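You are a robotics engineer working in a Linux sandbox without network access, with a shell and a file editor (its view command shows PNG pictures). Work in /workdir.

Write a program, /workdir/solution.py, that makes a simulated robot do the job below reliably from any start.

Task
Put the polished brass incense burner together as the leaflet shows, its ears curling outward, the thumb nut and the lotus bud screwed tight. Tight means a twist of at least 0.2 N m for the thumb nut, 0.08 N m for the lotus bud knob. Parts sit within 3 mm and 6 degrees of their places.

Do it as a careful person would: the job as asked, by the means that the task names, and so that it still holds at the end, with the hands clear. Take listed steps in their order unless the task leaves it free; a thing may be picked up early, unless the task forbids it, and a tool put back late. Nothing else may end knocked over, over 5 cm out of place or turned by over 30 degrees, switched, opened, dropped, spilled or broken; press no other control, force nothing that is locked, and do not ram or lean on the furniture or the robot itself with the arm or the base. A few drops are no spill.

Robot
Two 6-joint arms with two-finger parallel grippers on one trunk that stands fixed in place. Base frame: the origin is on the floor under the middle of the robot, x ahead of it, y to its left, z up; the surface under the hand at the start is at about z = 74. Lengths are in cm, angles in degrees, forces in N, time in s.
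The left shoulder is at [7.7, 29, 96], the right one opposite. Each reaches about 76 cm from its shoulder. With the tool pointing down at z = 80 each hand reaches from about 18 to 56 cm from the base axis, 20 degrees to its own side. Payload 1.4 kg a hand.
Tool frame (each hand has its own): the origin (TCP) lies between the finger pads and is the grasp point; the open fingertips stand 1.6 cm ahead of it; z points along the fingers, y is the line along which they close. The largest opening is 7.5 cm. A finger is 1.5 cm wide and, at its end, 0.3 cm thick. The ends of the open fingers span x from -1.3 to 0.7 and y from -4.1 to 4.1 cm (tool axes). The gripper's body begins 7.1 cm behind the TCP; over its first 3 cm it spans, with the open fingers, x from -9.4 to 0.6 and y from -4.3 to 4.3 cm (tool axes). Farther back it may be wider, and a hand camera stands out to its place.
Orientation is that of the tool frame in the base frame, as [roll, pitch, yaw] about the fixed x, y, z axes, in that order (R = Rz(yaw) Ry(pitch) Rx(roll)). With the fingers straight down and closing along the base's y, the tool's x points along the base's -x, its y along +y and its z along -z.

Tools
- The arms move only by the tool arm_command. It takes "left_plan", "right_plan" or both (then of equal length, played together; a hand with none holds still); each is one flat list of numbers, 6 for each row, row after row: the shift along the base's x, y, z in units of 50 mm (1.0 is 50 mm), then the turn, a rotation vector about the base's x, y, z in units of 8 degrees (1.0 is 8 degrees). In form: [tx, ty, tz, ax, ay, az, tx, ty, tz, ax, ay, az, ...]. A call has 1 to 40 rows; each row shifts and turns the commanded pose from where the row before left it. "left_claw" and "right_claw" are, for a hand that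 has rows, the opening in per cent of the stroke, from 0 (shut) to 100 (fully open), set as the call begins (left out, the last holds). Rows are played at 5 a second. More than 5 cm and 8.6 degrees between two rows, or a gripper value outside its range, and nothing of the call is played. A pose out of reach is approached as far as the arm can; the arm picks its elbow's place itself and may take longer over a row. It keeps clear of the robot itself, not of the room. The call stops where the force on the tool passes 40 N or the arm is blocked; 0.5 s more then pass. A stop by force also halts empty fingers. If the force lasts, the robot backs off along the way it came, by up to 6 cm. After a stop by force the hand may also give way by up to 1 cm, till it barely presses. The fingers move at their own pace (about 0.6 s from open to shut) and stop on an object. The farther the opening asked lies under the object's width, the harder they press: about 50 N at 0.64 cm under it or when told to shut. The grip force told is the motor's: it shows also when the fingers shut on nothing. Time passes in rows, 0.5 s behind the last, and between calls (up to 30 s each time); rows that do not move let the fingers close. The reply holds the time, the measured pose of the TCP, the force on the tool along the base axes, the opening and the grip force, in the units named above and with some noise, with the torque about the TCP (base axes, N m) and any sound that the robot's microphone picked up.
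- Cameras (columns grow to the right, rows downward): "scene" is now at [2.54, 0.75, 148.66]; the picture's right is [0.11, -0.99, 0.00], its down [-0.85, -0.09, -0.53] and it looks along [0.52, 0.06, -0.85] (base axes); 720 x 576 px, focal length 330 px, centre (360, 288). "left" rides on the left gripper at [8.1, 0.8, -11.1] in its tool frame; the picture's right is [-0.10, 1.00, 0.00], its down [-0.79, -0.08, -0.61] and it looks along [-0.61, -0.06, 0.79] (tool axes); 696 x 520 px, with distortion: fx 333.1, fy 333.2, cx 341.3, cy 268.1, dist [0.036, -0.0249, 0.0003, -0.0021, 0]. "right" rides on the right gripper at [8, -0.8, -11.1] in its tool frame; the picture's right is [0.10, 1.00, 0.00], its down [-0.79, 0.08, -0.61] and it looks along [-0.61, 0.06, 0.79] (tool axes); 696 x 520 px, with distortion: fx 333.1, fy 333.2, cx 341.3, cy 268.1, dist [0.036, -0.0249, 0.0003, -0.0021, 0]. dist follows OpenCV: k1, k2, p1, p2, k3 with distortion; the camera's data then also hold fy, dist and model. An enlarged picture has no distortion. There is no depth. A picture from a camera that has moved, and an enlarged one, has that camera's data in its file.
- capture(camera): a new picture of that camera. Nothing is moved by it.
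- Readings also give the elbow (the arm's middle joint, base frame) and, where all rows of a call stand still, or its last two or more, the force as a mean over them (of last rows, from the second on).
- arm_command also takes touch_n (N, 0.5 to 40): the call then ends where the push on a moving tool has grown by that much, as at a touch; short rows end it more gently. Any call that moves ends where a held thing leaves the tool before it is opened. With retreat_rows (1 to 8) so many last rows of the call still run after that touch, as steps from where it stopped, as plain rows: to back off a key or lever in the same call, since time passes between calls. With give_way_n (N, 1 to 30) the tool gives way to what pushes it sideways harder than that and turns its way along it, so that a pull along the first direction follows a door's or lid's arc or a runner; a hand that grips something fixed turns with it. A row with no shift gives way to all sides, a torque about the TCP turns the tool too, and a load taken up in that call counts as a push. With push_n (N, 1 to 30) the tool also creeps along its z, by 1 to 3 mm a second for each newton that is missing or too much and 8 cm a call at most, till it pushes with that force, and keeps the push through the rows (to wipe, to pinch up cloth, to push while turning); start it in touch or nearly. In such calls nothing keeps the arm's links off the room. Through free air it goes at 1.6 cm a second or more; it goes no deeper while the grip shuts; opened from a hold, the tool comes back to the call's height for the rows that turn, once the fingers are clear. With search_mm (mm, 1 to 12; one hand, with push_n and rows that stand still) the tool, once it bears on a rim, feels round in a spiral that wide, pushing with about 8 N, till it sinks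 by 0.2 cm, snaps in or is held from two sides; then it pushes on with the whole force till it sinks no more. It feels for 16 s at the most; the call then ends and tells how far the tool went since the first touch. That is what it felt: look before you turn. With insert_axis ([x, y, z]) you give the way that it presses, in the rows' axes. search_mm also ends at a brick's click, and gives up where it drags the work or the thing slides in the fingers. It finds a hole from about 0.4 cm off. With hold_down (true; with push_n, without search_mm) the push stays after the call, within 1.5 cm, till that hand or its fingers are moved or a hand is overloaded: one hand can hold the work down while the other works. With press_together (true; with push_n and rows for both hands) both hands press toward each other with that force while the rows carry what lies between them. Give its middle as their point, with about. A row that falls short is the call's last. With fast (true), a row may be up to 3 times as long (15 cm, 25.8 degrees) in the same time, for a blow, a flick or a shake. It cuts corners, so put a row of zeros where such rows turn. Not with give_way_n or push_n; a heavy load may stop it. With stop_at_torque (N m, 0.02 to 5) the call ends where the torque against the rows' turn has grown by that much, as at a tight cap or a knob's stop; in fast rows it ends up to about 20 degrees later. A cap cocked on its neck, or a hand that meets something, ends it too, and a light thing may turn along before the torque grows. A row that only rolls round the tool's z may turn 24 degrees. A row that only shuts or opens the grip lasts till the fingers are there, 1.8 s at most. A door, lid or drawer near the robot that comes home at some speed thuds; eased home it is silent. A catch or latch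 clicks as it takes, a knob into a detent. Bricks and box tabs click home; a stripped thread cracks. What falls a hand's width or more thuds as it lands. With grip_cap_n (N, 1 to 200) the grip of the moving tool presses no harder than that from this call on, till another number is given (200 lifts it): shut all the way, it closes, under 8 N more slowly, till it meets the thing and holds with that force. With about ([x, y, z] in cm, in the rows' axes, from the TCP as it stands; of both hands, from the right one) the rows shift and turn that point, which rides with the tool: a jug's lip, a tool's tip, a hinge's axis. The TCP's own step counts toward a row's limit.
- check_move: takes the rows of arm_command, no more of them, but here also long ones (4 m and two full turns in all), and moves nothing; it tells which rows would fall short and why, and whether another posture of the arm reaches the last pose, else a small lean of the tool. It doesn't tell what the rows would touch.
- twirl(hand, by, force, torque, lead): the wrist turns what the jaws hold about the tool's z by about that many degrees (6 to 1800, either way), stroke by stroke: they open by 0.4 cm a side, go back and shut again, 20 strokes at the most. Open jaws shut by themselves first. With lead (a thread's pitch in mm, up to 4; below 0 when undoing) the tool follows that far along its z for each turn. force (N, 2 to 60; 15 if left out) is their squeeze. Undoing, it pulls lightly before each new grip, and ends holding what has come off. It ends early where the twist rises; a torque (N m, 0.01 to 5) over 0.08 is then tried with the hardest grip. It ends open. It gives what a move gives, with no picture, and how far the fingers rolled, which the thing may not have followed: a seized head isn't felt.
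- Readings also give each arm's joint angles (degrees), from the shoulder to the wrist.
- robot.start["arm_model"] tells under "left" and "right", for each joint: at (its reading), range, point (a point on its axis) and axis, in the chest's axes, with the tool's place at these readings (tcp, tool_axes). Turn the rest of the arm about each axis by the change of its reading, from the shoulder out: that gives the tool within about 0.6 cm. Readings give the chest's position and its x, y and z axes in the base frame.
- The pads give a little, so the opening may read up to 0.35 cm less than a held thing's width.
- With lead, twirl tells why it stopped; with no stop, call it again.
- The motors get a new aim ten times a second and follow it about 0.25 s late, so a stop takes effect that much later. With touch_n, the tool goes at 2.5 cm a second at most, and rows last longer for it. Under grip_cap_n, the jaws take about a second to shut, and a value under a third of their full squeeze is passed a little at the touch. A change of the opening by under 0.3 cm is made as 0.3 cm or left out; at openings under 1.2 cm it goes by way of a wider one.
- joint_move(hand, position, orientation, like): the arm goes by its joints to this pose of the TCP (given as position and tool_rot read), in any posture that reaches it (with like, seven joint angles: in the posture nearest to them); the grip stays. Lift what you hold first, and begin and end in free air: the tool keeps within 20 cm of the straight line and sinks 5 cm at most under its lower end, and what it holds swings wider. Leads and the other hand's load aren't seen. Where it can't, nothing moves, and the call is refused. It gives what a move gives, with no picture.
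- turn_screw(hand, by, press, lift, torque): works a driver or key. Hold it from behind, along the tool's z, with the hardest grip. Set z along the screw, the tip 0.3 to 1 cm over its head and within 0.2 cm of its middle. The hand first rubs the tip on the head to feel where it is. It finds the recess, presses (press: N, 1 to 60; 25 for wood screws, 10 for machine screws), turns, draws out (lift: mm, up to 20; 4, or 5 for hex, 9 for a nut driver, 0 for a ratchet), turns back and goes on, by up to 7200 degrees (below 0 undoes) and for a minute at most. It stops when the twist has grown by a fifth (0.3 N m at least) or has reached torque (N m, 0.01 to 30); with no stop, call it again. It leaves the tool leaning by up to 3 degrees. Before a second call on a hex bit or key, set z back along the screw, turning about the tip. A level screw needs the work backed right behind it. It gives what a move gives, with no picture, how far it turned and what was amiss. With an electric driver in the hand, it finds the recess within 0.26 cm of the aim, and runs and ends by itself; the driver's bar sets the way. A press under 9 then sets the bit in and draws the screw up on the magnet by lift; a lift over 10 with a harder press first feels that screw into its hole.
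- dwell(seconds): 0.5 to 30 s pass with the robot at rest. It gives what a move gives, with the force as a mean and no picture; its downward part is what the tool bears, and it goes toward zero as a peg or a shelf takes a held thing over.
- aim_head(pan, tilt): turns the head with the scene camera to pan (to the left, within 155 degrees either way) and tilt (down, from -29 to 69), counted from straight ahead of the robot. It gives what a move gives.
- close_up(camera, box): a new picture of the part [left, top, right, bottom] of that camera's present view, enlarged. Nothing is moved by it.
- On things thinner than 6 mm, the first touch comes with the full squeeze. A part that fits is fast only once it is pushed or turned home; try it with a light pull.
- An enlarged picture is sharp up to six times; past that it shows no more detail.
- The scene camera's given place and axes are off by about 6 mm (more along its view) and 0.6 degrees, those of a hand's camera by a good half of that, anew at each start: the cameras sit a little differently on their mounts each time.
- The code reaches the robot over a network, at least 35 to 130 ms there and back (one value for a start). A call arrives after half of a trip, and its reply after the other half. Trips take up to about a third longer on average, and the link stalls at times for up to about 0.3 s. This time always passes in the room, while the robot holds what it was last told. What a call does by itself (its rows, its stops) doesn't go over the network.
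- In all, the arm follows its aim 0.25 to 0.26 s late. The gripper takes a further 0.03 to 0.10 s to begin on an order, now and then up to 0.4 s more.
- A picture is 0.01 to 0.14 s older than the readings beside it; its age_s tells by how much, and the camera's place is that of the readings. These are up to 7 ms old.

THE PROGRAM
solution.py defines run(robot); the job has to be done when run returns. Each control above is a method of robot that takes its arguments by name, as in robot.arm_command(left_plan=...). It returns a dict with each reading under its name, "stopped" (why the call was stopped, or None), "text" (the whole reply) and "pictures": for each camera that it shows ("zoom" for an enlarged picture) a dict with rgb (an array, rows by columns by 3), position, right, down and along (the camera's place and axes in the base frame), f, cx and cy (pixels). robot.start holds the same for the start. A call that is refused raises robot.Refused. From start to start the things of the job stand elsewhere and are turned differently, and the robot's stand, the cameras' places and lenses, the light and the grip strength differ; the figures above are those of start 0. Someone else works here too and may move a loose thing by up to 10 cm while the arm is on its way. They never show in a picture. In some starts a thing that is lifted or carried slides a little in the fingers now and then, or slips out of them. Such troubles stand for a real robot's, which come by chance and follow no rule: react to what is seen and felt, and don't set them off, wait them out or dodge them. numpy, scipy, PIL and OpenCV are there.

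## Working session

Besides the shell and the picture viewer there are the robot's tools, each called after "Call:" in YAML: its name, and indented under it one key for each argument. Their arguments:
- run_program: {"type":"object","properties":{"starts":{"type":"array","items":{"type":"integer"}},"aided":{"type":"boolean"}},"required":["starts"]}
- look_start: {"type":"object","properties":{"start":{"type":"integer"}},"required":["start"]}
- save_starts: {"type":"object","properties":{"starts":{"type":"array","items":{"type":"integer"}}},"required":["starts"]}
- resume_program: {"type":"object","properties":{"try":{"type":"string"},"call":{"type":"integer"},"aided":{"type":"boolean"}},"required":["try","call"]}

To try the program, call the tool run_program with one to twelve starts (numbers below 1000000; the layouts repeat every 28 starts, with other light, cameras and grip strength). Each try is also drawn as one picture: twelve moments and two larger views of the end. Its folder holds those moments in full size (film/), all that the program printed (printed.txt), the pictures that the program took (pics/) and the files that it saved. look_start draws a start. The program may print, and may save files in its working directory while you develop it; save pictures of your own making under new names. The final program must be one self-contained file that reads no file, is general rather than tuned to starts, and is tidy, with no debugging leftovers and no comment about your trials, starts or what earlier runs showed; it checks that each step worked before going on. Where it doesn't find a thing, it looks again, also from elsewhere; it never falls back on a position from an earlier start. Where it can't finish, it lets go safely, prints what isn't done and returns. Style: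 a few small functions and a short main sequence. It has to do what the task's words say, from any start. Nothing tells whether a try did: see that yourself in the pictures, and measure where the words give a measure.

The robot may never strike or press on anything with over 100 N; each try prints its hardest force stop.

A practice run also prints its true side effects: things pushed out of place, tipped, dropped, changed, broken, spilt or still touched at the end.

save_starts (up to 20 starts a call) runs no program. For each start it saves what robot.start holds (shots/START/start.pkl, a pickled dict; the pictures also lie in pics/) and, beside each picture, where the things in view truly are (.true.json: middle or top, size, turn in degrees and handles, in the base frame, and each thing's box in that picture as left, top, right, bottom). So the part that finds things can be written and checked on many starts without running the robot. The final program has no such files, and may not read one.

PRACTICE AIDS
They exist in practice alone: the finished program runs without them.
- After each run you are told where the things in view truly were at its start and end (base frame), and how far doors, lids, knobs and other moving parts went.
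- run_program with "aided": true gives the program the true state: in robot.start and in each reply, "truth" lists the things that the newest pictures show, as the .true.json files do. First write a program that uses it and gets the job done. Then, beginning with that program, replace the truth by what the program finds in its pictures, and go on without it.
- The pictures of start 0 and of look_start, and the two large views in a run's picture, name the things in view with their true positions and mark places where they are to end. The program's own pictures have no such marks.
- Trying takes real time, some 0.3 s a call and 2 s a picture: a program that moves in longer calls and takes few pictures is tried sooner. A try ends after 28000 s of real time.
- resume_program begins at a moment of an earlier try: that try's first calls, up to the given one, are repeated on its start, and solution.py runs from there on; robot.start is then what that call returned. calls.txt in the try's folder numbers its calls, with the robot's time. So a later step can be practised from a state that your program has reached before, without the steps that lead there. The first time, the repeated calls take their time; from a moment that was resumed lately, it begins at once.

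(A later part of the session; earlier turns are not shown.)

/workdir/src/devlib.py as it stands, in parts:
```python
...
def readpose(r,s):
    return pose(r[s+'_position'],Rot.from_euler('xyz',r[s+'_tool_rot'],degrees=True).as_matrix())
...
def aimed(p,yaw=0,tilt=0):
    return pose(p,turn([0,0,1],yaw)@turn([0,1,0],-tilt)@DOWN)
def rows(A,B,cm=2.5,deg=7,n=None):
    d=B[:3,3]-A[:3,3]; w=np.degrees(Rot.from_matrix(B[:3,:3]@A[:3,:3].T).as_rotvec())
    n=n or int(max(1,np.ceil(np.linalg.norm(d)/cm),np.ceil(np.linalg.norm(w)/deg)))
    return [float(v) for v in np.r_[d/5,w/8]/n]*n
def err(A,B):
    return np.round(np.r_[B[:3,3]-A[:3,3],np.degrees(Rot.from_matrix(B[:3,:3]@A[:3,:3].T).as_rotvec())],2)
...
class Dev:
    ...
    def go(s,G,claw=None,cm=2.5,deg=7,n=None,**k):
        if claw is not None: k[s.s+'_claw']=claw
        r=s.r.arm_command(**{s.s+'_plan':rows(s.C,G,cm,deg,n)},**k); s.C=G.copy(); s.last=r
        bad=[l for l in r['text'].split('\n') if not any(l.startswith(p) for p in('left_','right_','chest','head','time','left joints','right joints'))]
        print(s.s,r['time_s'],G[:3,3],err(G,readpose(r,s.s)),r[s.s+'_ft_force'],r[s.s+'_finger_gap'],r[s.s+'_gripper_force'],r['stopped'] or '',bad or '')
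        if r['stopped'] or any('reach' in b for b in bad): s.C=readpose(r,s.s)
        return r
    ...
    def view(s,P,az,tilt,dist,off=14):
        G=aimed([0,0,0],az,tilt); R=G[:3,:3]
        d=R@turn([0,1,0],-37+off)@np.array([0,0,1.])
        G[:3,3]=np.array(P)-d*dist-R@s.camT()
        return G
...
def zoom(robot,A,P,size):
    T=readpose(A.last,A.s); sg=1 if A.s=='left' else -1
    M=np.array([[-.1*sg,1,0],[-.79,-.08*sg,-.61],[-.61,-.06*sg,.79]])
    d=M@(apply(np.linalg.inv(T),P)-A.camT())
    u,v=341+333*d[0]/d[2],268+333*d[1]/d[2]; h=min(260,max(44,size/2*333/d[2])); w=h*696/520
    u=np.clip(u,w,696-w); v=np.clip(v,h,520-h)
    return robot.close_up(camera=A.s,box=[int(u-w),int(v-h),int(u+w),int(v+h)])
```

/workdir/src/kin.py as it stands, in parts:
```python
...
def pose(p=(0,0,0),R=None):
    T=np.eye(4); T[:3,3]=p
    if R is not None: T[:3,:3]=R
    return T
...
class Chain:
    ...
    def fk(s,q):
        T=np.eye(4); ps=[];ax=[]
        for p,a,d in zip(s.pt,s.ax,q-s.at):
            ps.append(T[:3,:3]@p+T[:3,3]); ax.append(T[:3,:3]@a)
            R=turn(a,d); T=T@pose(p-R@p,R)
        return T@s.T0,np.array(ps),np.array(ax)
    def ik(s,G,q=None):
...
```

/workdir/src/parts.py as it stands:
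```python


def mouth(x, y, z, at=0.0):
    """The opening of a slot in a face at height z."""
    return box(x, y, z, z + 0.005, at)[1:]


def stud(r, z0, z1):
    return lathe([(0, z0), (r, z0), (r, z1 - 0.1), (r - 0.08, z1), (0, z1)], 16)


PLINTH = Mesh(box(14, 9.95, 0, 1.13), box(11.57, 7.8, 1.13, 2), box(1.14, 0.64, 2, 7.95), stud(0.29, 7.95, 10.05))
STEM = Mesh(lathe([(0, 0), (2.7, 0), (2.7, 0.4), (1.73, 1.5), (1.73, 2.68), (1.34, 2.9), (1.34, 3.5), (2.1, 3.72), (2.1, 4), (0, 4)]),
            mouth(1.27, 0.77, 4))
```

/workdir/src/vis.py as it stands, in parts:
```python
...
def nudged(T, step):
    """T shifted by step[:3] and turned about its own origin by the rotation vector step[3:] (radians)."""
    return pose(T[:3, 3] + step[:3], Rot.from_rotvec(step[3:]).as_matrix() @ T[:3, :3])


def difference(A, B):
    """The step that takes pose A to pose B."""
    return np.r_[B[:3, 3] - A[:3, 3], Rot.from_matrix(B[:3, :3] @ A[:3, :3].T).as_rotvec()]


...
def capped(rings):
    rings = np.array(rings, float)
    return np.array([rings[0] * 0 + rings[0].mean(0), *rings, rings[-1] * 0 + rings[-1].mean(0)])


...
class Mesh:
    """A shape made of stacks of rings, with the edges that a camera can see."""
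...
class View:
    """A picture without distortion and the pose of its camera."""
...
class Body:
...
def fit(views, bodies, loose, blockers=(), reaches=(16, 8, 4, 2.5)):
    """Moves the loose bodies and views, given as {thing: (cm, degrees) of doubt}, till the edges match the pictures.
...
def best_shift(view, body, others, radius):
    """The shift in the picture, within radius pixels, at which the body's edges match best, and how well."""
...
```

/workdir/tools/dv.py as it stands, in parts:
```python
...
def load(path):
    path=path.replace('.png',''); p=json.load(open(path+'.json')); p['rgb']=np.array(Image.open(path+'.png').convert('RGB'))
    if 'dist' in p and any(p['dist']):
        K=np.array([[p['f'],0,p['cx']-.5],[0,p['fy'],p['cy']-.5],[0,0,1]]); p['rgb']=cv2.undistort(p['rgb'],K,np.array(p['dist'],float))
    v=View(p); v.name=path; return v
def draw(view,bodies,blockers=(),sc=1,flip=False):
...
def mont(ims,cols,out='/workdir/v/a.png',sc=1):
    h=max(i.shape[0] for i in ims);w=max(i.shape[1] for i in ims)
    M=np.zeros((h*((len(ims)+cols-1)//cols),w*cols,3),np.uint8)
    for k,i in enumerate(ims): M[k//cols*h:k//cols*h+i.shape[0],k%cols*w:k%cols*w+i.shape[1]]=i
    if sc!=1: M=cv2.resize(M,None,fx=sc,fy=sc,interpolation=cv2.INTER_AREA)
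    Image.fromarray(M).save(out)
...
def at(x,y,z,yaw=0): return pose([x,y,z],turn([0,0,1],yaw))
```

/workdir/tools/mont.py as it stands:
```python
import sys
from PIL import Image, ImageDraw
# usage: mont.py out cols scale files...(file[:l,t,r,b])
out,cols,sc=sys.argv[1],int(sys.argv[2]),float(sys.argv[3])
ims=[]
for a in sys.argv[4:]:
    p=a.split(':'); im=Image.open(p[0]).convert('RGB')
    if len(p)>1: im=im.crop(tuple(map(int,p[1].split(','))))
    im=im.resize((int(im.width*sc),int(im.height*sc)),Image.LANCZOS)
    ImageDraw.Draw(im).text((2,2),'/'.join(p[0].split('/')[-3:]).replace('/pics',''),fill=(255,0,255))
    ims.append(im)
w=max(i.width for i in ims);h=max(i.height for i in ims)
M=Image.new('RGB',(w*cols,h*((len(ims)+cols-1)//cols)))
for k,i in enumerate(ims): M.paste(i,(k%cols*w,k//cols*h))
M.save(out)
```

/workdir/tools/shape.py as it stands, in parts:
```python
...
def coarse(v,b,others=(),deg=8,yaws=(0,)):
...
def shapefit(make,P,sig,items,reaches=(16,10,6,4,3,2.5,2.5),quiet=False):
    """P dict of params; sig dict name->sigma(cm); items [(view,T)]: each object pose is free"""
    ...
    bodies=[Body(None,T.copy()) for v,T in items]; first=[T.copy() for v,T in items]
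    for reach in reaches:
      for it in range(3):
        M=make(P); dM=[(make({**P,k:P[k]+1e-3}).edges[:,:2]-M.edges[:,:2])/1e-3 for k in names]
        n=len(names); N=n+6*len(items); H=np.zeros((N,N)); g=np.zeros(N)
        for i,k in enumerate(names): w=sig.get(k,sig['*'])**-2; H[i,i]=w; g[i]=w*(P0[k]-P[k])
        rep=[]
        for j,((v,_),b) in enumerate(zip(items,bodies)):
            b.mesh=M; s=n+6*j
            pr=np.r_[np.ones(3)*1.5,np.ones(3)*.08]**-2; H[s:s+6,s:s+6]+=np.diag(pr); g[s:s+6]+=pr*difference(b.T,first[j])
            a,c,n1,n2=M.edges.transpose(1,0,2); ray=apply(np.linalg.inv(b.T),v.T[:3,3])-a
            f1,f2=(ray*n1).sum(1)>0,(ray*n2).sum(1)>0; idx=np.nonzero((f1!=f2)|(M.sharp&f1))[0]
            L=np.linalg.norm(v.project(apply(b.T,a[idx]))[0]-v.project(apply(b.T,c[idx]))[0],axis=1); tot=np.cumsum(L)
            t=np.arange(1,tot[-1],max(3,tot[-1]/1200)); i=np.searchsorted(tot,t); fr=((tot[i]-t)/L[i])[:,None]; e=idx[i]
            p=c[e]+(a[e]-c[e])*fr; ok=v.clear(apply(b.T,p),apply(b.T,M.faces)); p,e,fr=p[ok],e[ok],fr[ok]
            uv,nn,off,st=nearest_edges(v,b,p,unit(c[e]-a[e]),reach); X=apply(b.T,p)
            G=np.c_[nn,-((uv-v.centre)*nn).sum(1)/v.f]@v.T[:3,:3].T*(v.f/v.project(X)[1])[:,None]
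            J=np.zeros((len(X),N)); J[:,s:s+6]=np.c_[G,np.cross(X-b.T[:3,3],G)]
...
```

View /workdir/v/a.png

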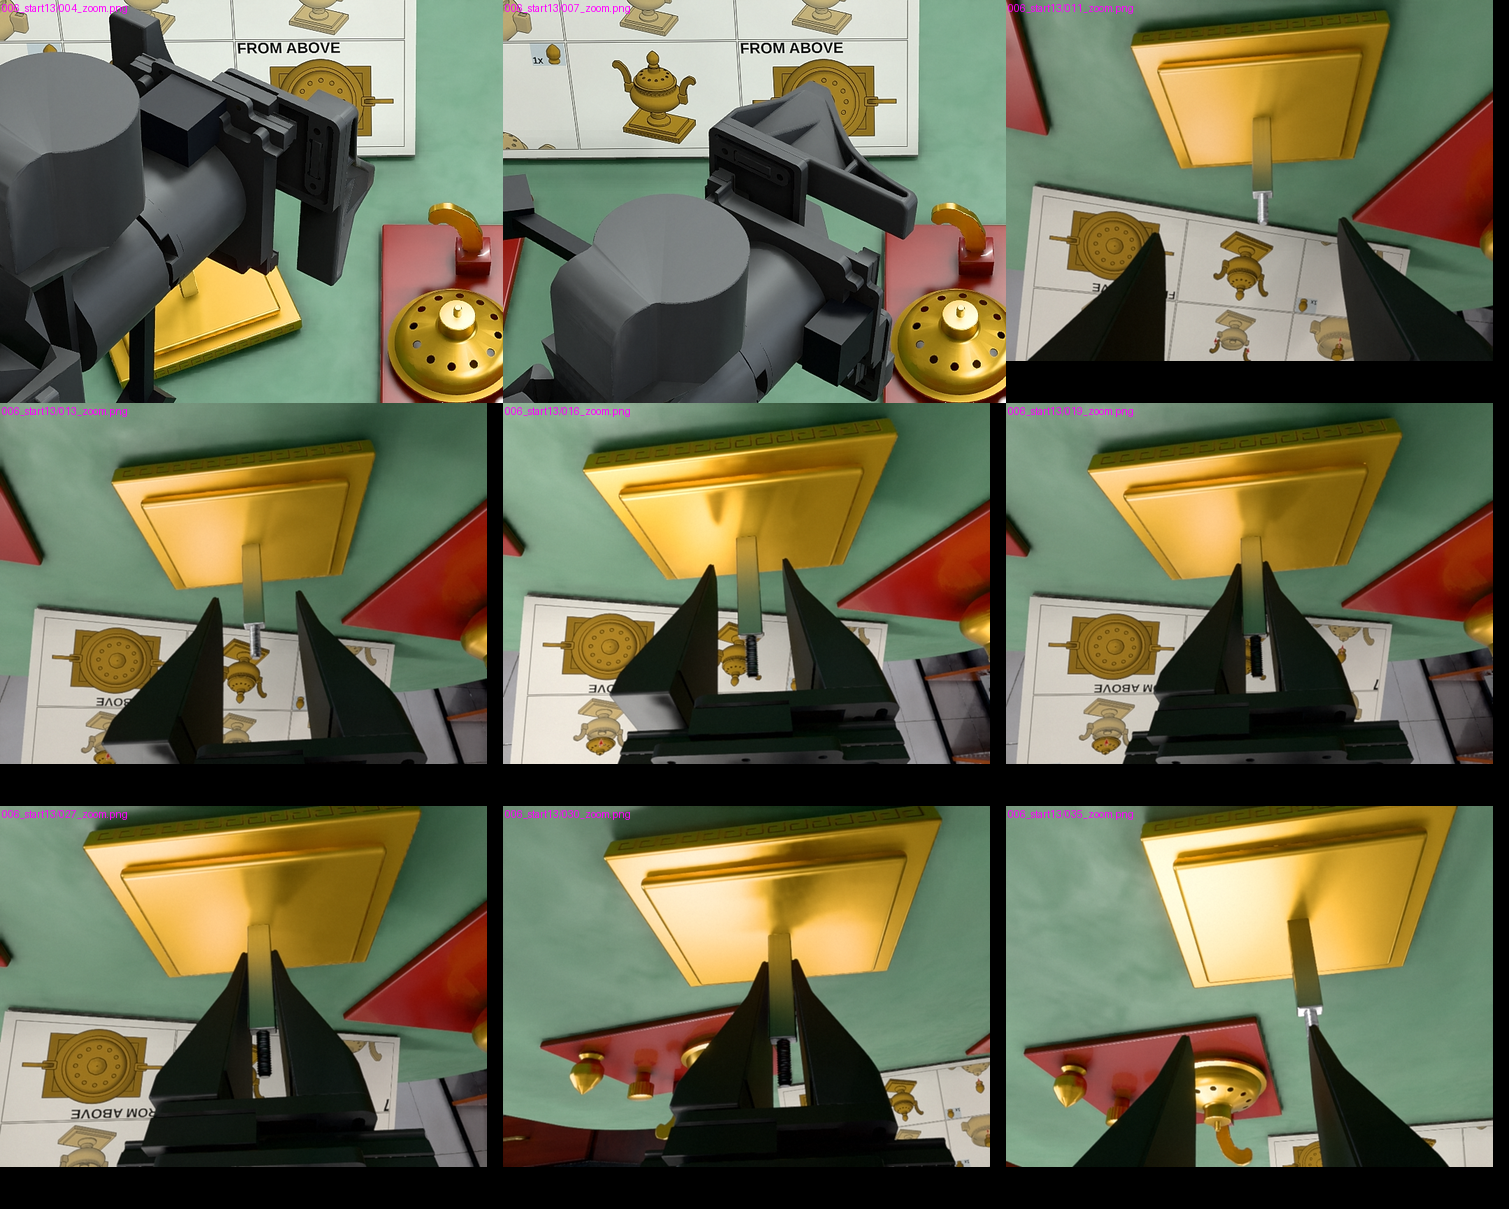

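```bash
cd /workdir
cat > /tmp/f2.py <<'E'
import sys; sys.path.insert(0,'/workdir/tools')
from shape import *
st=pickle.load(open('/workdir/shots/13/start.pkl','rb')); ch={s:Chain(st,s) for s in('left','right')}
out=[]
for run,T0 in(('005',at(53.3,14.8,74,-67)),('006',at(29.4,1.5,74,-89))):
  log=pickle.load(open(f'/workdir/runs/{run}_start13/log.pkl','rb'))
  for tag,s,r,p in log:
    if tag!='plinth': continue
    v=View(p); b=Body(PLINTH,T0)
    c=coarse(v,b,deg=14); f=fit([v],[b],{v:(2,5)},reaches=(30,16,8,4,2.5))[0]
    T=readpose(r,s); Tt=v.T@np.linalg.inv(v.read)@T
    q=np.delete(r[s+'_joint angles'],2); C=ch[s]; lim=C.lim; C.lim=lim*0+[-400,400]
    q0=C.ik(T,q)[0]; q1=C.ik(Tt,q)[0]; C.lim=lim
    e=err(T,Tt); out.append((s,q,T,Tt,f))
    if run=='006' or s=='right' or len(out)%3==0: print(s[0],f'{f:.2f}',q,e,'dq',np.round(q1-q0,1))
pickle.dump(out,open('/tmp/E.pkl','wb'))
E
python3 /tmp/f2.py
```

```text
l 0.57 [19.3 27.  89.4 48.1 90.8  1.2] [ 0.4  -0.77  0.18  0.07 -2.26  0.64] dq [ 1.2 -0.6  0.6 -2.1  1.3  1.5]
l 0.82 [  7.7  34.8  73.5  64.1  76.1 -61.2] [ 0.11 -0.08  0.09 -1.23 -3.79  0.3 ] dq [-0.2 -3.8  6.1 -6.3 -0.7  0.2]
l 0.77 [ 29.1  39.2  66.1  67.6 104.1  62.6] [-0.03 -0.3  -0.24 -1.87 -2.71 -0.41] dq [ 0.2 -3.3  6.3 -6.2 -0.3 -0.1]
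l 0.86 [ 19.4  12.3 119.8  18.9  91.3   1.2] [ 0.2  -0.45  0.44 -1.16 -3.24 -0.23] dq [ 0.6 -2.   2.6 -4.1  0.2  0.3]
r 0.80 [ 43.4  22.8 108.1   8.3  88.9  -0.9] [ 0.22 -1.62 -2.33 -3.91  4.1  -2.07] dq [-1.5  3.5 -2.2  4.3  0.4  0.4]
r 0.86 [ 61.3  24.4 101.8  20.7 114.8  33.6] [ 0.87 -1.84 -2.3  -5.19  2.5  -1.92] dq [-2.   3.7 -1.9  3.8  0.3 -0.3]
r 0.73 [ 35.1  25.6  88.5  37.5  78.4 -21.9] [-0.35 -1.4  -1.52 -3.68  4.81 -1.88] dq [-1.   3.3 -3.   5.6  0.6  0.7]
l 0.91 [50.2 38.7 75.3 66.6 90.4  0. ] [-0.24 -1.08 -0.77 -2.66 -1.72  0.75] dq [ 0.9 -1.3  3.4 -5.2 -0.3  1.7]
l 0.95 [50.1 38.8 67.9 74.  90.4  0. ] [-0.19 -1.2  -0.84 -2.69 -1.82  0.69] dq [ 1.  -1.3  3.6 -5.5 -0.3  1.7]
l 0.89 [50.1 39.1 60.5 81.  90.4  0. ] [-0.25 -1.26 -0.64 -2.27 -1.94  0.85] dq [ 1.3 -1.3  3.2 -4.8  0.1  2.1]
l 0.94 [50.2 46.8 60.1 72.9 90.4  0.2] [-0.27 -1.16 -0.66 -2.09 -1.85  0.71] dq [ 1.1 -1.2  3.2 -4.8  0.2  1.9]
l 0.91 [50.3 53.4 48.7 77.2 90.4  0.3] [-0.31 -1.04 -0.69 -2.81 -1.98  0.66] dq [ 0.9 -2.9  6.4 -6.9 -0.2  1.6]
l 0.99 [50.3 64.6 29.  87.1 90.4  0.4] [ 0.46 -2.32 -0.6  -3.37 -3.6   0.82] dq [ 1.4  0.   0.6 -5.5  0.7  2.2]
l 0.92 [50.1 31.6 79.9 69.9 90.4  0. ] [-0.68 -0.57 -1.33 -1.16 -0.34  0.86] dq [ 1.  -0.6  3.8 -4.3 -0.5  1.8]
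l 0.74 [50.1 24.8 88.7 67.3 90.4  0. ] [-0.45 -1.04 -0.32 -2.28 -1.8   0.98] dq [ 1.4 -1.5  2.4 -3.8 -0.   2.4]
l 0.91 [ 54.   35.1  71.9  72.4  90.4 -35.4] [-0.52 -1.39 -0.57 -2.52 -1.59  0.9 ] dq [ 1.5 -0.9  2.4 -4.4 -0.1  2.4]
l 0.96 [ 56.2  30.8  80.   70.2  90.2 -73.4] [-0.91 -1.31 -0.69 -2.8  -1.69  0.95] dq [ 2.  -1.4  3.6 -5.4 -0.1  3. ]
l 0.85 [45.8 35.5 72.8 72.8 90.  45.2] [-0.2  -0.89 -0.62 -2.48 -1.95  0.5 ] dq [ 0.9 -2.   4.2 -5.4 -0.3  1.4]
l 0.83 [44.  28.8 83.  69.  90.1 83.3] [-0.36 -0.69 -0.49 -2.48 -2.    0.  ] dq [ 0.9 -2.3  4.6 -5.5 -0.4  0.9]
l 0.91 [50.2 23.7 89.6 52.5 90.9  0.7] [-0.21 -1.16 -0.2  -2.44 -1.84  0.52] dq [ 1.3 -1.   2.2 -4.2  0.4  1.7]
l 0.89 [ 50.4   0.5 132.2  12.7  90.1   0.5] [-0.3  -1.19  0.55 -2.38 -1.5   0.17] dq [ 1.8 -0.8  0.7 -2.7  0.9  1.8]
r 0.69 [49.8 38.3 75.4 66.3 89.7  0. ] [ 0.6  -1.81 -0.36 -5.51  3.38 -1.69] dq [-2.   4.6 -5.5  7.3  1.1 -0.2]
r 0.76 [50.  38.  68.6 73.7 89.7  0. ] [ 0.58 -1.67 -0.46 -5.37  3.31 -1.65] dq [-1.8  4.8 -5.6  7.   1.  -0.1]
r 0.80 [49.9 37.9 61.5 80.4 89.7 -0.1] [ 0.55 -1.58 -0.41 -5.43  3.22 -1.63] dq [-1.7  5.1 -6.3  7.4  1.1  0. ]
r 0.83 [50.  46.4 61.8 72.2 89.7  0. ] [ 0.64 -1.83 -0.48 -5.28  3.41 -1.52] dq [-1.9  5.2 -6.7  7.8  0.9 -0.4]
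r 0.72 [49.9 52.6 50.4 76.1 89.7 -0.1] [ 0.65 -1.84 -0.66 -5.25  3.16 -1.47] dq [-1.8  6.  -8.5  8.5  1.1 -0.3]
r 0.78 [49.9 61.2 33.4 78.7 89.7 -0.2] [ -0.38  -2.    -1.79 -10.94   3.62  -1.97] dq [ 0.1  7.7 -8.7 11.1  4.3  1.9]
r 0.66 [50.1 31.3 79.  70.6 89.7  0.1] [ 1.34 -0.8   0.49 -3.47  1.79 -1.64] dq [-2.   4.5 -7.4  6.7  0.9 -0.3]
r 0.67 [50.1 24.5 89.3 67.4 89.7  0.3] [ 0.29 -2.06 -0.33 -4.74  2.87 -1.68] dq [-2.2  2.4 -1.3  4.4  1.  -0.5]
r 0.69 [ 53.7  34.5  72.6  72.2  89.8 -35.7] [ 0.7  -2.04 -0.56 -5.43  3.18 -1.53] dq [-2.3  4.  -4.   6.2  0.8 -0.7]
r 0.75 [ 56.1  30.7  80.5  70.2  89.9 -73.4] [ 0.65 -2.33 -0.63 -5.88  1.97 -1.51] dq [-2.   2.8 -1.9  5.   1.8 -0.4]
r 0.86 [45.9 35.6 73.  72.6 90.1 45.1] [ 0.67 -1.38 -0.65 -4.91  4.37 -1.31] dq [-1.9  5.8 -6.9  7.6  0.4 -0.6]
r 0.93 [43.9 28.7 83.4 69.  90.  83.2] [ 0.81 -1.41 -0.84 -4.74  4.46 -1.19] dq [-2.1  5.6 -6.3  7.1  0.5 -0.9]
r 0.76 [49.9 23.8 89.7 52.7 90.7  0.6] [ 0.51 -1.86 -1.03 -5.52  4.01 -1.72] dq [-2.1  4.5 -4.2  6.5  0.5 -0.5]
r 0.84 [ 50.5   0.5 132.4  13.   90.7   0.4] [ 0.52 -1.85 -1.88 -5.04  4.27 -1.12] dq [-3.   4.4 -2.4  4.5 -0.9 -1.6]
```

```bash
cd /workdir
cat > /tmp/e.py <<'E'
def run(robot):
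    s='right'; A=Dev(robot,s); ch=Chain(robot.start,s)
    G=aimed([29,-4,88],48); A.go(aimed([29,-10,95],48)); A.go(G)
    q0=ch.ik(G)[0]; T0=ch.fk(q0)[0]
    def play(qs):
        plan=[]
        for q in qs:
            H=nudged(G,difference(T0,ch.fk(q)[0])); plan+=rows(A.C,H,n=1); A.C=H
        r=robot.arm_command(right_plan=plan); A.last=r
        return r
    def qr(r): return np.delete(r[s+'_joint angles'],2)
    q=q0.copy(); out=[]
    for d in [.1]*14+[-.1]*22+[.1]*8:
        q=q+d; r=play([q]); out.append(np.r_[q[0]-q0[0],qr(r)-q0])
    np.set_printoptions(precision=1,linewidth=300); print(np.round(np.array(out).T*10).astype(int)); np.set_printoptions(precision=2)
    rng=np.random.default_rng(0)
    sg=np.array([1,1,-1,1,1,1.])
    for name,amps in (('dither8',[1.4,-1.2,1.,-.85,.7,-.55,.4,-.25,0]),('dither2x',np.repeat([1.2,-1.,.8,-.65,.5,-.35,.2,0],2)),('oneside',[1.5,1.5,1.,.5,.2,0])):
        print(name)
        for k in range(7):
            q=q0+rng.uniform(-.6,.6,6)
            r=play([q+a*sg for a in amps]); print('  ',err(A.C,readpose(r,s)),np.round(qr(r)-q,1))
E
cat src/kin.py src/vis.py src/parts.py src/devlib.py /tmp/e.py > solution.py
```

```text
(no output)
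```

Call:
run_program:
  starts: [13]
  aided: true

```text
start 13: the program ran to its end; ended at 94 s after 67 calls; force stops 0; side effects: none; picture: runs/007_start13/film.png
truly, at the start (base frame, cm): brass plinth middle [53.3, 14.8, 79.0], turned -67.0 degrees; burner stem middle [35.0, 37.1, 76.0], turned -56.0 degrees; burner bowl middle [55.0, 44.7, 78.1], turned 29.0 degrees; burner ear middle [57.2, -5.1, 78.3], turned 90.0 degrees; burner ear middle [57.2, -14.9, 78.3], turned -90.0 degrees; pierced burner lid middle [49.2, -4.9, 77.6], turned -157.0 degrees; thumb nut middle [51.6, -16.4, 76.3], turned -138.0 degrees; lotus bud knob middle [44.2, -17.5, 76.8], turned -90.0 degrees; long red lacquer board middle [52.5, 39.0, 74.4], turned -91.0 degrees; square red lacquer board middle [51.0, -10.0, 75.3], turned -90.0 degrees
truly, at the end (base frame, cm): brass plinth middle [53.3, 14.8, 79.0], turned -67.0 degrees; burner stem middle [35.0, 37.1, 76.0], turned -56.0 degrees; burner bowl middle [55.0, 44.7, 78.1], turned 29.0 degrees; burner ear middle [57.2, -5.1, 78.3], turned 90.0 degrees; burner ear middle [57.2, -14.9, 78.3], turned -90.0 degrees; pierced burner lid middle [49.2, -4.9, 77.6], turned -157.0 degrees; thumb nut middle [51.6, -16.4, 76.3], turned -138.0 degrees; lotus bud knob middle [44.2, -17.5, 76.8], turned -90.0 degrees; square red lacquer board middle [51.0, -10.0, 75.3], turned -90.0 degrees; long red lacquer board middle [52.5, 39.0, 74.4], turned -91.0 degrees
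.3] 7.5 0.1  
[[ 1  2  3  4  5  6  7  8  9 10 11 12 13 14 13 12 11 10  9  8  7  6  5  4  3  2  1  0 -1 -2 -3 -4 -5 -6 -7 -8 -7 -6 -5 -4 -3 -2 -1  0]
 [-1  0  1  2  2  4  4  5  6  9 10 10 11 13 12 11 12 11 11  9 10  9  8  8  7  6  5  4  2  2  0 -1 -1 -3 -3 -5 -5 -4 -2 -3 -2 -3 -1 -1]
 [-7 -7 -5 -5 -1 -1  1  1  2  3  2  3  7  7  7  7  8  7  8  7  7  7  7  7  6  6  7  6  6  6  6  6  5  3  3  1  1  1  1  1  1  2  2  2]
 [ 6  6  6  6  6  6  6  6  6  7  9  9 10 10 10 10 10 10  9  8  7  6  5  6  6  4  2  0  0 -2 -2 -3 -3 -4 -4 -7 -7 -7 -7 -6 -6 -6 -6 -1]
 [ 4  2  3  3  4  4  5  7  8  9  9  9 11 11 11 11 12 11 12 11 11 11  6  7  6  4  4  4  2  2  2  0  0 -4 -3 -6 -5 -5 -6 -2 -3 -2 -2 -1]
 [-2 -2  0  0 -1  2  2  4  4  7  6  8  8 10 10  9 10 10 10  9 10 10  9  9  9  7  6  7  4  4  1  2  2 -1 -1 -4 -4 -3 -3 -3 -3 -4 -3 -2]
 [-1  0  0  1  0  1  1  6  7 10 10 10 10 11 11 10 11 10 10 10 10 10 10  9  9  4  4  4  4  3  3  1  0 -1 -1 -1 -4 -3 -3 -3 -3 -3 -3 -3]]
dither8
   [-0.1  -0.02 -0.21 -0.26  0.18  0.03] [ 0.1  0.3  0.2 -0.1  0.   0.1]
   [ 0.02  0.07  0.04  0.04 -0.33  0.18] [ 0.1 -0.2  0.  -0.2  0.2 -0. ]
   [-0.06  0.02 -0.33 -0.39  0.12  0.02] [ 0.1  0.5  0.  -0.1  0.2  0.1]
   [-0.06 -0.1  -0.1  -0.24  0.2   0.12] [ 0.   0.1  0.2  0.1 -0.  -0.1]
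   [-0.02 -0.07 -0.05 -0.31  0.06  0.05] [ 0.   0.1 -0.   0.2  0.2 -0. ]
   [-0.06 -0.05 -0.13 -0.28  0.15 -0.15] [0.  0.2 0.  0.1 0.1 0.2]
   [ 0.03  0.02  0.02 -0.06 -0.09  0.2 ] [ 0.1  0.  -0.1  0.   0.1 -0.1]
dither2x
   [-0.02 -0.04 -0.06 -0.2   0.01 -0.06] [0.  0.1 0.  0.1 0.1 0.2]
   [-0.12 -0.01 -0.   -0.16  0.08  0.07] [ 0.2 -0.   0.   0.1  0.1  0.1]
   [-0.04  0.01 -0.05 -0.03 -0.    0.06] [ 0.1  0.   0.  -0.   0.   0. ]
   [-0.09 -0.03 -0.21 -0.3   0.2  -0.08] [0.1 0.2 0.1 0.  0.  0.1]
   [ 0.    0.05 -0.06 -0.04 -0.03 -0.03] [ 0.1  0.2 -0.  -0.1  0.   0.2]
   [-0.12 -0.1  -0.16 -0.64  0.12 -0.13] [ 0.1  0.3 -0.   0.3  0.4  0.3]
   [-0.12  0.   -0.16 -0.37  0.25  0.  ] [ 0.1  0.3 -0.   0.1  0.1  0.1]
oneside
   [-0.1  -0.03 -0.11 -0.9  -0.19 -0.01] [ 0.5  0.4 -0.4  0.4  0.8  0.4]
   [-0.07  0.09 -0.12 -0.71 -0.05  0.14] [ 0.4  0.6 -0.6  0.5  0.5  0.3]
   [-0.12  0.06 -0.23 -0.78  0.   -0.08] [ 0.4  0.6 -0.4  0.3  0.5  0.5]
   [-0.17  0.06 -0.22 -0.91 -0.07  0.06] [ 0.5  0.7 -0.4  0.4  0.7  0.5]
   [-0.05  0.14 -0.1  -0.91 -0.04 -0.23] [ 0.4  0.9 -0.9  0.8  0.6  0.6]
   [-0.1   0.06 -0.39 -1.2   0.14 -0.32] [ 0.5  1.2 -0.6  0.5  0.7  0.7]
   [-0.13 -0.   -0.41 -1.45  0.11 -0.01] [ 0.4  1.1 -0.6  0.6  0.8  0.5]
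```

```bash
cd /workdir; D=$(ls -d runs/* | tail -1); head -12 $D/printed.txt
```

```text
right 3.4 [ 29. -10.  95.] [-0.13 -0.11  0.11  0.42  0.02 -0.1 ] [-0.6, -1.4, -0.3] 7.5 0.0  
right 4.8 [29. -4. 88.] [-0.33 -0.38  0.32  0.05  0.5  -0.1 ] [-3.5, -3.7, 0.3] 7.5 0.1  
[[ 1  2  3  4  5  6  7  8  9 10 11 12 13 14 13 12 11 10  9  8  7  6  5  4  3  2  1  0 -1 -2 -3 -4 -5 -6 -7 -8 -7 -6 -5 -4 -3 -2 -1  0]
 [-1  0  1  2  2  4  4  5  6  9 10 10 11 13 12 11 12 11 11  9 10  9  8  8  7  6  5  4  2  2  0 -1 -1 -3 -3 -5 -5 -4 -2 -3 -2 -3 -1 -1]
 [-7 -7 -5 -5 -1 -1  1  1  2  3  2  3  7  7  7  7  8  7  8  7  7  7  7  7  6  6  7  6  6  6  6  6  5  3  3  1  1  1  1  1  1  2  2  2]
 [ 6  6  6  6  6  6  6  6  6  7  9  9 10 10 10 10 10 10  9  8  7  6  5  6  6  4  2  0  0 -2 -2 -3 -3 -4 -4 -7 -7 -7 -7 -6 -6 -6 -6 -1]
 [ 4  2  3  3  4  4  5  7  8  9  9  9 11 11 11 11 12 11 12 11 11 11  6  7  6  4  4  4  2  2  2  0  0 -4 -3 -6 -5 -5 -6 -2 -3 -2 -2 -1]
 [-2 -2  0  0 -1  2  2  4  4  7  6  8  8 10 10  9 10 10 10  9 10 10  9  9  9  7  6  7  4  4  1  2  2 -1 -1 -4 -4 -3 -3 -3 -3 -4 -3 -2]
 [-1  0  0  1  0  1  1  6  7 10 10 10 10 11 11 10 11 10 10 10 10 10 10  9  9  4  4  4  4  3  3  1  0 -1 -1 -1 -4 -3 -3 -3 -3 -3 -3 -3]]
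dither8
   [-0.1  -0.02 -0.21 -0.26  0.18  0.03] [ 0.1  0.3  0.2 -0.1  0.   0.1]
   [ 0.02  0.07  0.04  0.04 -0.33  0.18] [ 0.1 -0.2  0.  -0.2  0.2 -0. ]
```

```bash
cd /workdir
cat > /tmp/e.py <<'E'
def run(robot):
    L=Dev(robot,'left'); R=Dev(robot,'right'); robot.aim_head(pan=0,tilt=62)
    L.go(aimed([26,32,98],0))
    for az,tilt,roll in((0,0,0),):
        G=aimed([36,-4,92],100,0); R.go(aimed([30,-15,96],50)); R.go(G,claw=0)
    for az,tilt in((-40,55),(-10,50),(-70,55)):
        P=[36,-4,94]; L.go(L.view(P,az,tilt,24,14)); zoom(robot,L,P,14)
    R.go(aimed([36,-4,92],10,0))
    zoom(robot,L,P,14)
    for c in (0,15,40,100):
        R.go(R.C,claw=c,n=4); robot.close_up(camera='right',box=[170,130,520,392])
E
cat src/kin.py src/vis.py src/parts.py src/devlib.py /tmp/e.py > solution.py
```

```text
(no output)
```

Call:
run_program:
  starts: [13]
  aided: true

```text
start 13: the program ran to its end; ended at 25 s after 20 calls; force stops 0; side effects: none; picture: runs/008_start13/film.png
truly, at the start (base frame, cm): brass plinth middle [53.3, 14.8, 79.0], turned -67.0 degrees; burner stem middle [35.0, 37.1, 76.0], turned -56.0 degrees; burner bowl middle [55.0, 44.7, 78.1], turned 29.0 degrees; burner ear middle [57.2, -5.1, 78.3], turned 90.0 degrees; burner ear middle [57.2, -14.9, 78.3], turned -90.0 degrees; pierced burner lid middle [49.2, -4.9, 77.6], turned -157.0 degrees; thumb nut middle [51.6, -16.4, 76.3], turned -138.0 degrees; lotus bud knob middle [44.2, -17.5, 76.8], turned -90.0 degrees; long red lacquer board middle [52.5, 39.0, 74.4], turned -91.0 degrees; square red lacquer board middle [51.0, -10.0, 75.3], turned -90.0 degrees
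truly, at the end (base frame, cm): brass plinth middle [53.3, 14.8, 79.0], turned -67.0 degrees; burner stem middle [35.0, 37.1, 76.0], turned -56.0 degrees; burner bowl middle [55.0, 44.7, 78.1], turned 29.0 degrees; burner ear middle [57.2, -5.1, 78.3], turned 90.0 degrees; burner ear middle [57.2, -14.9, 78.3], turned -90.0 degrees; pierced burner lid middle [49.2, -4.9, 77.6], turned -157.0 degrees; thumb nut middle [51.6, -16.4, 76.3], turned -138.0 degrees; lotus bud knob middle [44.2, -17.5, 76.8], turned -90.0 degrees; square red lacquer board middle [51.0, -10.0, 75.3], turned -90.0 degrees
left 2.9 [26. 32. 98.] [ 0.62 -0.03 -0.08  0.1  -0.5   0.3 ] [5.3, -0.7, 2.1] 7.5 0.1  
right 5.9 [ 30. -15.  96.] [-0.26 -0.23  0.18  0.28  0.02 -0.6 ] [-3.0, -3.2, -2.1] 7.5 0.2  
right 8.2 [36. -4. 92.] [ 0.13  0.06  0.4   0.81 -0.57 -0.5 ] [3.6, 2.4, 1.6] 0.0 45.1  
left 11.3 [28.03  1.65 99.26] [-0.03  0.01  0.46 -0.45  0.63  0.04] [1.2, 0.8, 2.2] 7.5 0.1  
left 12.9 [ 26.76  -3.18 100.09] [ 0.28  0.88 -0.12 -0.36 -0.44 -4.61] [-0.4, 5.9, -2.6] 7.5 0.1  ['left hand out of reach, approached as far as the arm can: row 5 (row 5: the arm would meet the other arm; short by 0.7 cm and 4.0 degrees)']
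left 14.8 [31.92  4.88 99.26] [-2.67 -3.32  0.19  1.45  3.04 20.  ] [-1.0, -3.7, 2.7] 7.48 0.1  ['left hand out of reach, approached as far as the arm can: row 6 (row 6: the arm would meet the other arm; short by 1.1 cm and 7.0 degrees)']
right 18.0 [36. -4. 92.] [ 0.01  0.13 -0.14 -0.23  0.16  0.9 ] [5.9, 4.2, 1.6] 0.0 45.7  
right 19.4 [36. -4. 92.] [-0.03  0.09 -0.18 -0.45  0.22  0.9 ] [2.9, 2.1, 0.1] 0.0 45.8  
right 21.0 [36. -4. 92.] [-0.1   0.   -0.39 -0.6   0.5   0.5 ] [1.1, 2.1, 0.2] 1.09 0.1  
right 22.6 [36. -4. 92.] [-0.11 -0.02 -0.39 -0.6   0.5   0.4 ] [-0.3, 0.3, -0.3] 3.0 0.1  
right 24.5 [36. -4. 92.] [-0.11 -0.01 -0.38 -0.6   0.5   0.4 ] [-0.6, -0.3, -1.1] 7.5 0.1
```

```bash
cd /workdir; D=$(ls -d runs/* | tail -1); ls $D/pics/*zoom.png; python3 tools/mont.py v/a.png 4 0.6 $(ls $D/pics/*zoom.png | head -9)
```

```text
runs/008_start13/pics/008_zoom.png
runs/008_start13/pics/010_zoom.png
runs/008_start13/pics/012_zoom.png
runs/008_start13/pics/015_zoom.png
runs/008_start13/pics/017_zoom.png
runs/008_start13/pics/019_zoom.png
runs/008_start13/pics/021_zoom.png
runs/008_start13/pics/024_zoom.png
```

View /workdir/v/a.png

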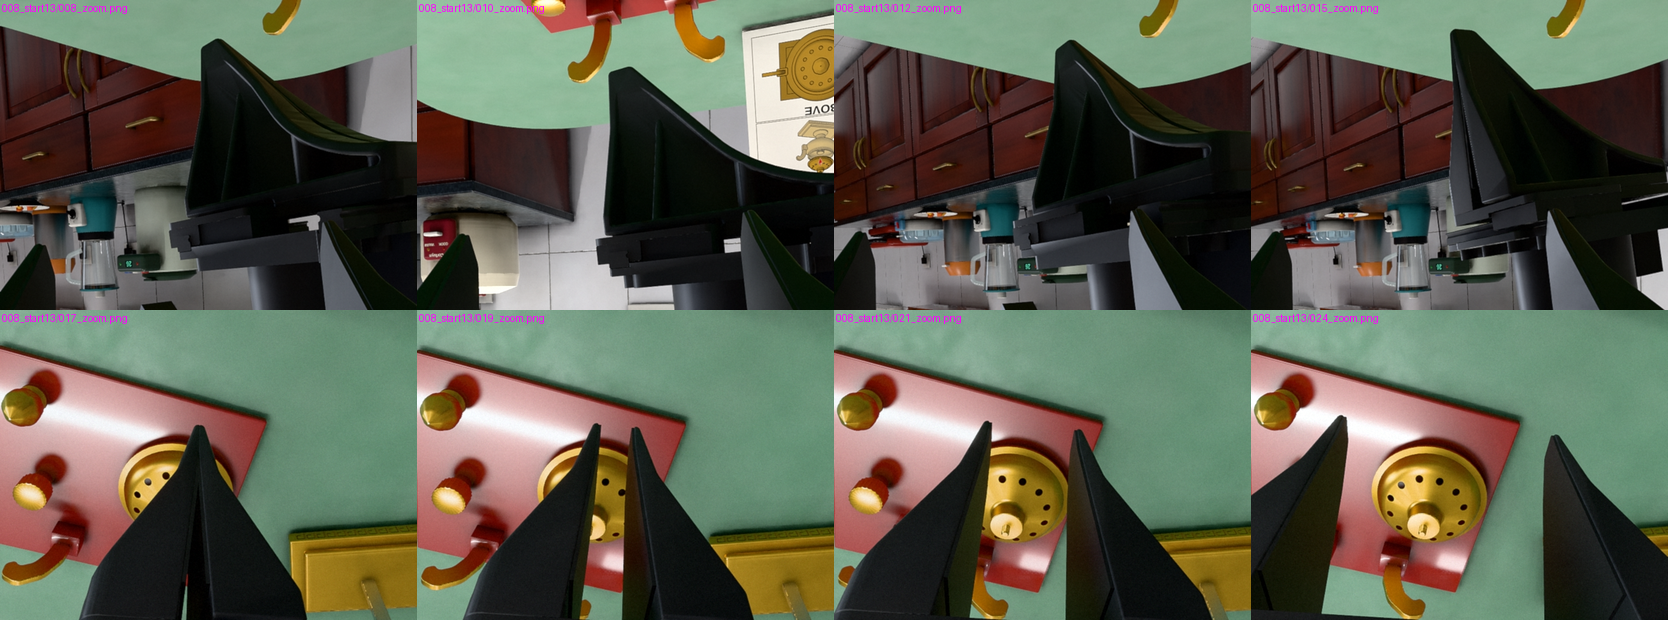

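```bash
cd /workdir; python3 - <<'E'
s=open('tools/shape.py').read()
s=s.replace("pr=np.r_[np.ones(3)*1.5,np.ones(3)*.08]**-2;","pp=getattr(v,'pr',(1.5,.08)); pr=np.r_[np.ones(3)*pp[0],np.ones(3)*pp[1]]**-2;")
s=s.replace("b.mesh=M; s=n+6*j","b.mesh=M; s=n+6*j")
open('tools/shape.py','w').write(s)
E
cat > /tmp/f4.py <<'E'
import sys; sys.path.insert(0,'/workdir/tools')
from shape import *
Z=(-5.3,-3.5,-1.8,-.3,1.2)
def fingers(P,gap=7.5):
    S=[]
    sec=[(P[f'a{i}'],P[f'b{i}'],P[f'c{i}'],P[f'd{i}'],z) for i,z in enumerate(Z)]+[(P['a5'],P['b5'],P['c5'],P['d5'],P['tip'])]
    for s in(1,-1):
        S.append(capped([[(x,s*(gap/2+y),z) for x,y in ((b,d),(a,d),(a,c),(b,c))][::s] for a,b,c,d,z in sec]))
    return Mesh(*S)
P={}
for i,v in enumerate([(-8,.6,.25,2.6),(-4.8,.6,.15,2.1),(-2.8,.65,.08,1.3),(-1.5,.7,0,.6),(-.55,.65,0,.3),(-.2,.5,0,.2)]):
    for k,x in zip('abcd',v): P[f'{k}{i}']=x
P['tip']=1.6
items=[]
for st in range(14):
    d=pickle.load(open(f'/workdir/shots/{st}/start.pkl','rb'))
    for s in('left','right'):
        v=load(f'/workdir/shots/{st}/pics/000_{s}'); v.pr=(.25,.006)
        T=readpose(d,s); v.T=np.linalg.inv(T)@v.T; b=Body(fingers(P),np.eye(4)); sh,sc=best_shift(v,b,(),16)
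        v.pre=v.T.copy(); v.T=v.T@pose(np.r_[-sh*13/v.f,0]); v.sh=sh; items.append((v,np.eye(4)))
mean=np.mean([v.T[:3,3]-v.pre[:3,3] for v,_ in items],0); print(mean)
P,bs=shapefit(fingers,P,{'*':.1,'a0':.3,'d0':.3,'d1':.3,'d2':.3,'tip':.02},items,reaches=(6,4,3,2.5))
D=np.array([(np.linalg.inv(b.T)@v.T)[:3,3]-v.pre[:3,3] for (v,_),b in zip(items,bs)]); print(D.mean(0),D.std(0),abs(D).max(0))
print(items[0][0].pre,items[1][0].pre)
ims=[draw(items[k][0],[bs[k]],sc=1.5)[250:650,150:900] for k in(0,3,9)]
v=load('/workdir/runs/008_start13/pics/010_zoom'); b=Body(fingers(P,0),aimed([36,-4,92.3],100,0)); print(coarse(v,b,deg=12),fit([v],[b],{b:(2,5)}))
ims.append(draw(v,[b])[:400])
mont(ims,2)
E
python3 /tmp/f4.py
```

```text
[0.26 0.05 0.19]
found [0.6  0.56 0.63 0.39 0.58 0.59 0.64 0.54 0.55 0.54 0.66 0.52 0.38 0.54 0.63 0.62 0.6  0.55 0.59 0.49 0.59 0.38 0.62 0.48 0.61 0.61 0.36 0.59]
a0=-7.747(+-0.07), b0=0.696(+-0.04), c0=0.365(+-0.02), d0=2.551(+-0.03), a1=-4.882(+-0.07), b1=0.703(+-0.04), c1=0.244(+-0.02), d1=1.810(+-0.04), a2=-3.010(+-0.07), b2=0.869(+-0.03), c2=0.045(+-0.02), d2=0.866(+-0.03), a3=-1.732(+-0.07), b3=0.817(+-0.03), c3=-0.024(+-0.02), d3=0.504(+-0.03), a4=-0.502(+-0.07), b4=0.741(+-0.04), c4=-0.030(+-0.02), d4=0.335(+-0.03), a5=-0.205(+-0.08), b5=0.694(+-0.03), c5=0.015, d5=0.265(+-0.03), tip=1.601(+-0.02)
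[0.17 0.   0.23] [0.2  0.21 0.15] [0.56 0.6  0.52]
[[ -0.1   -0.79  -0.61   7.99]
 [  1.    -0.08  -0.06   0.7 ]
 [ -0.    -0.61   0.79 -10.95]
 [  0.     0.     0.     1.  ]] [[  0.1   -0.79  -0.61   8.08]
 [  1.     0.08   0.06  -0.84]
 [  0.    -0.61   0.79 -11.13]
 [  0.     0.     0.     1.  ]]
0.38040763673774425 [np.float64(0.5843991606778636)]
```

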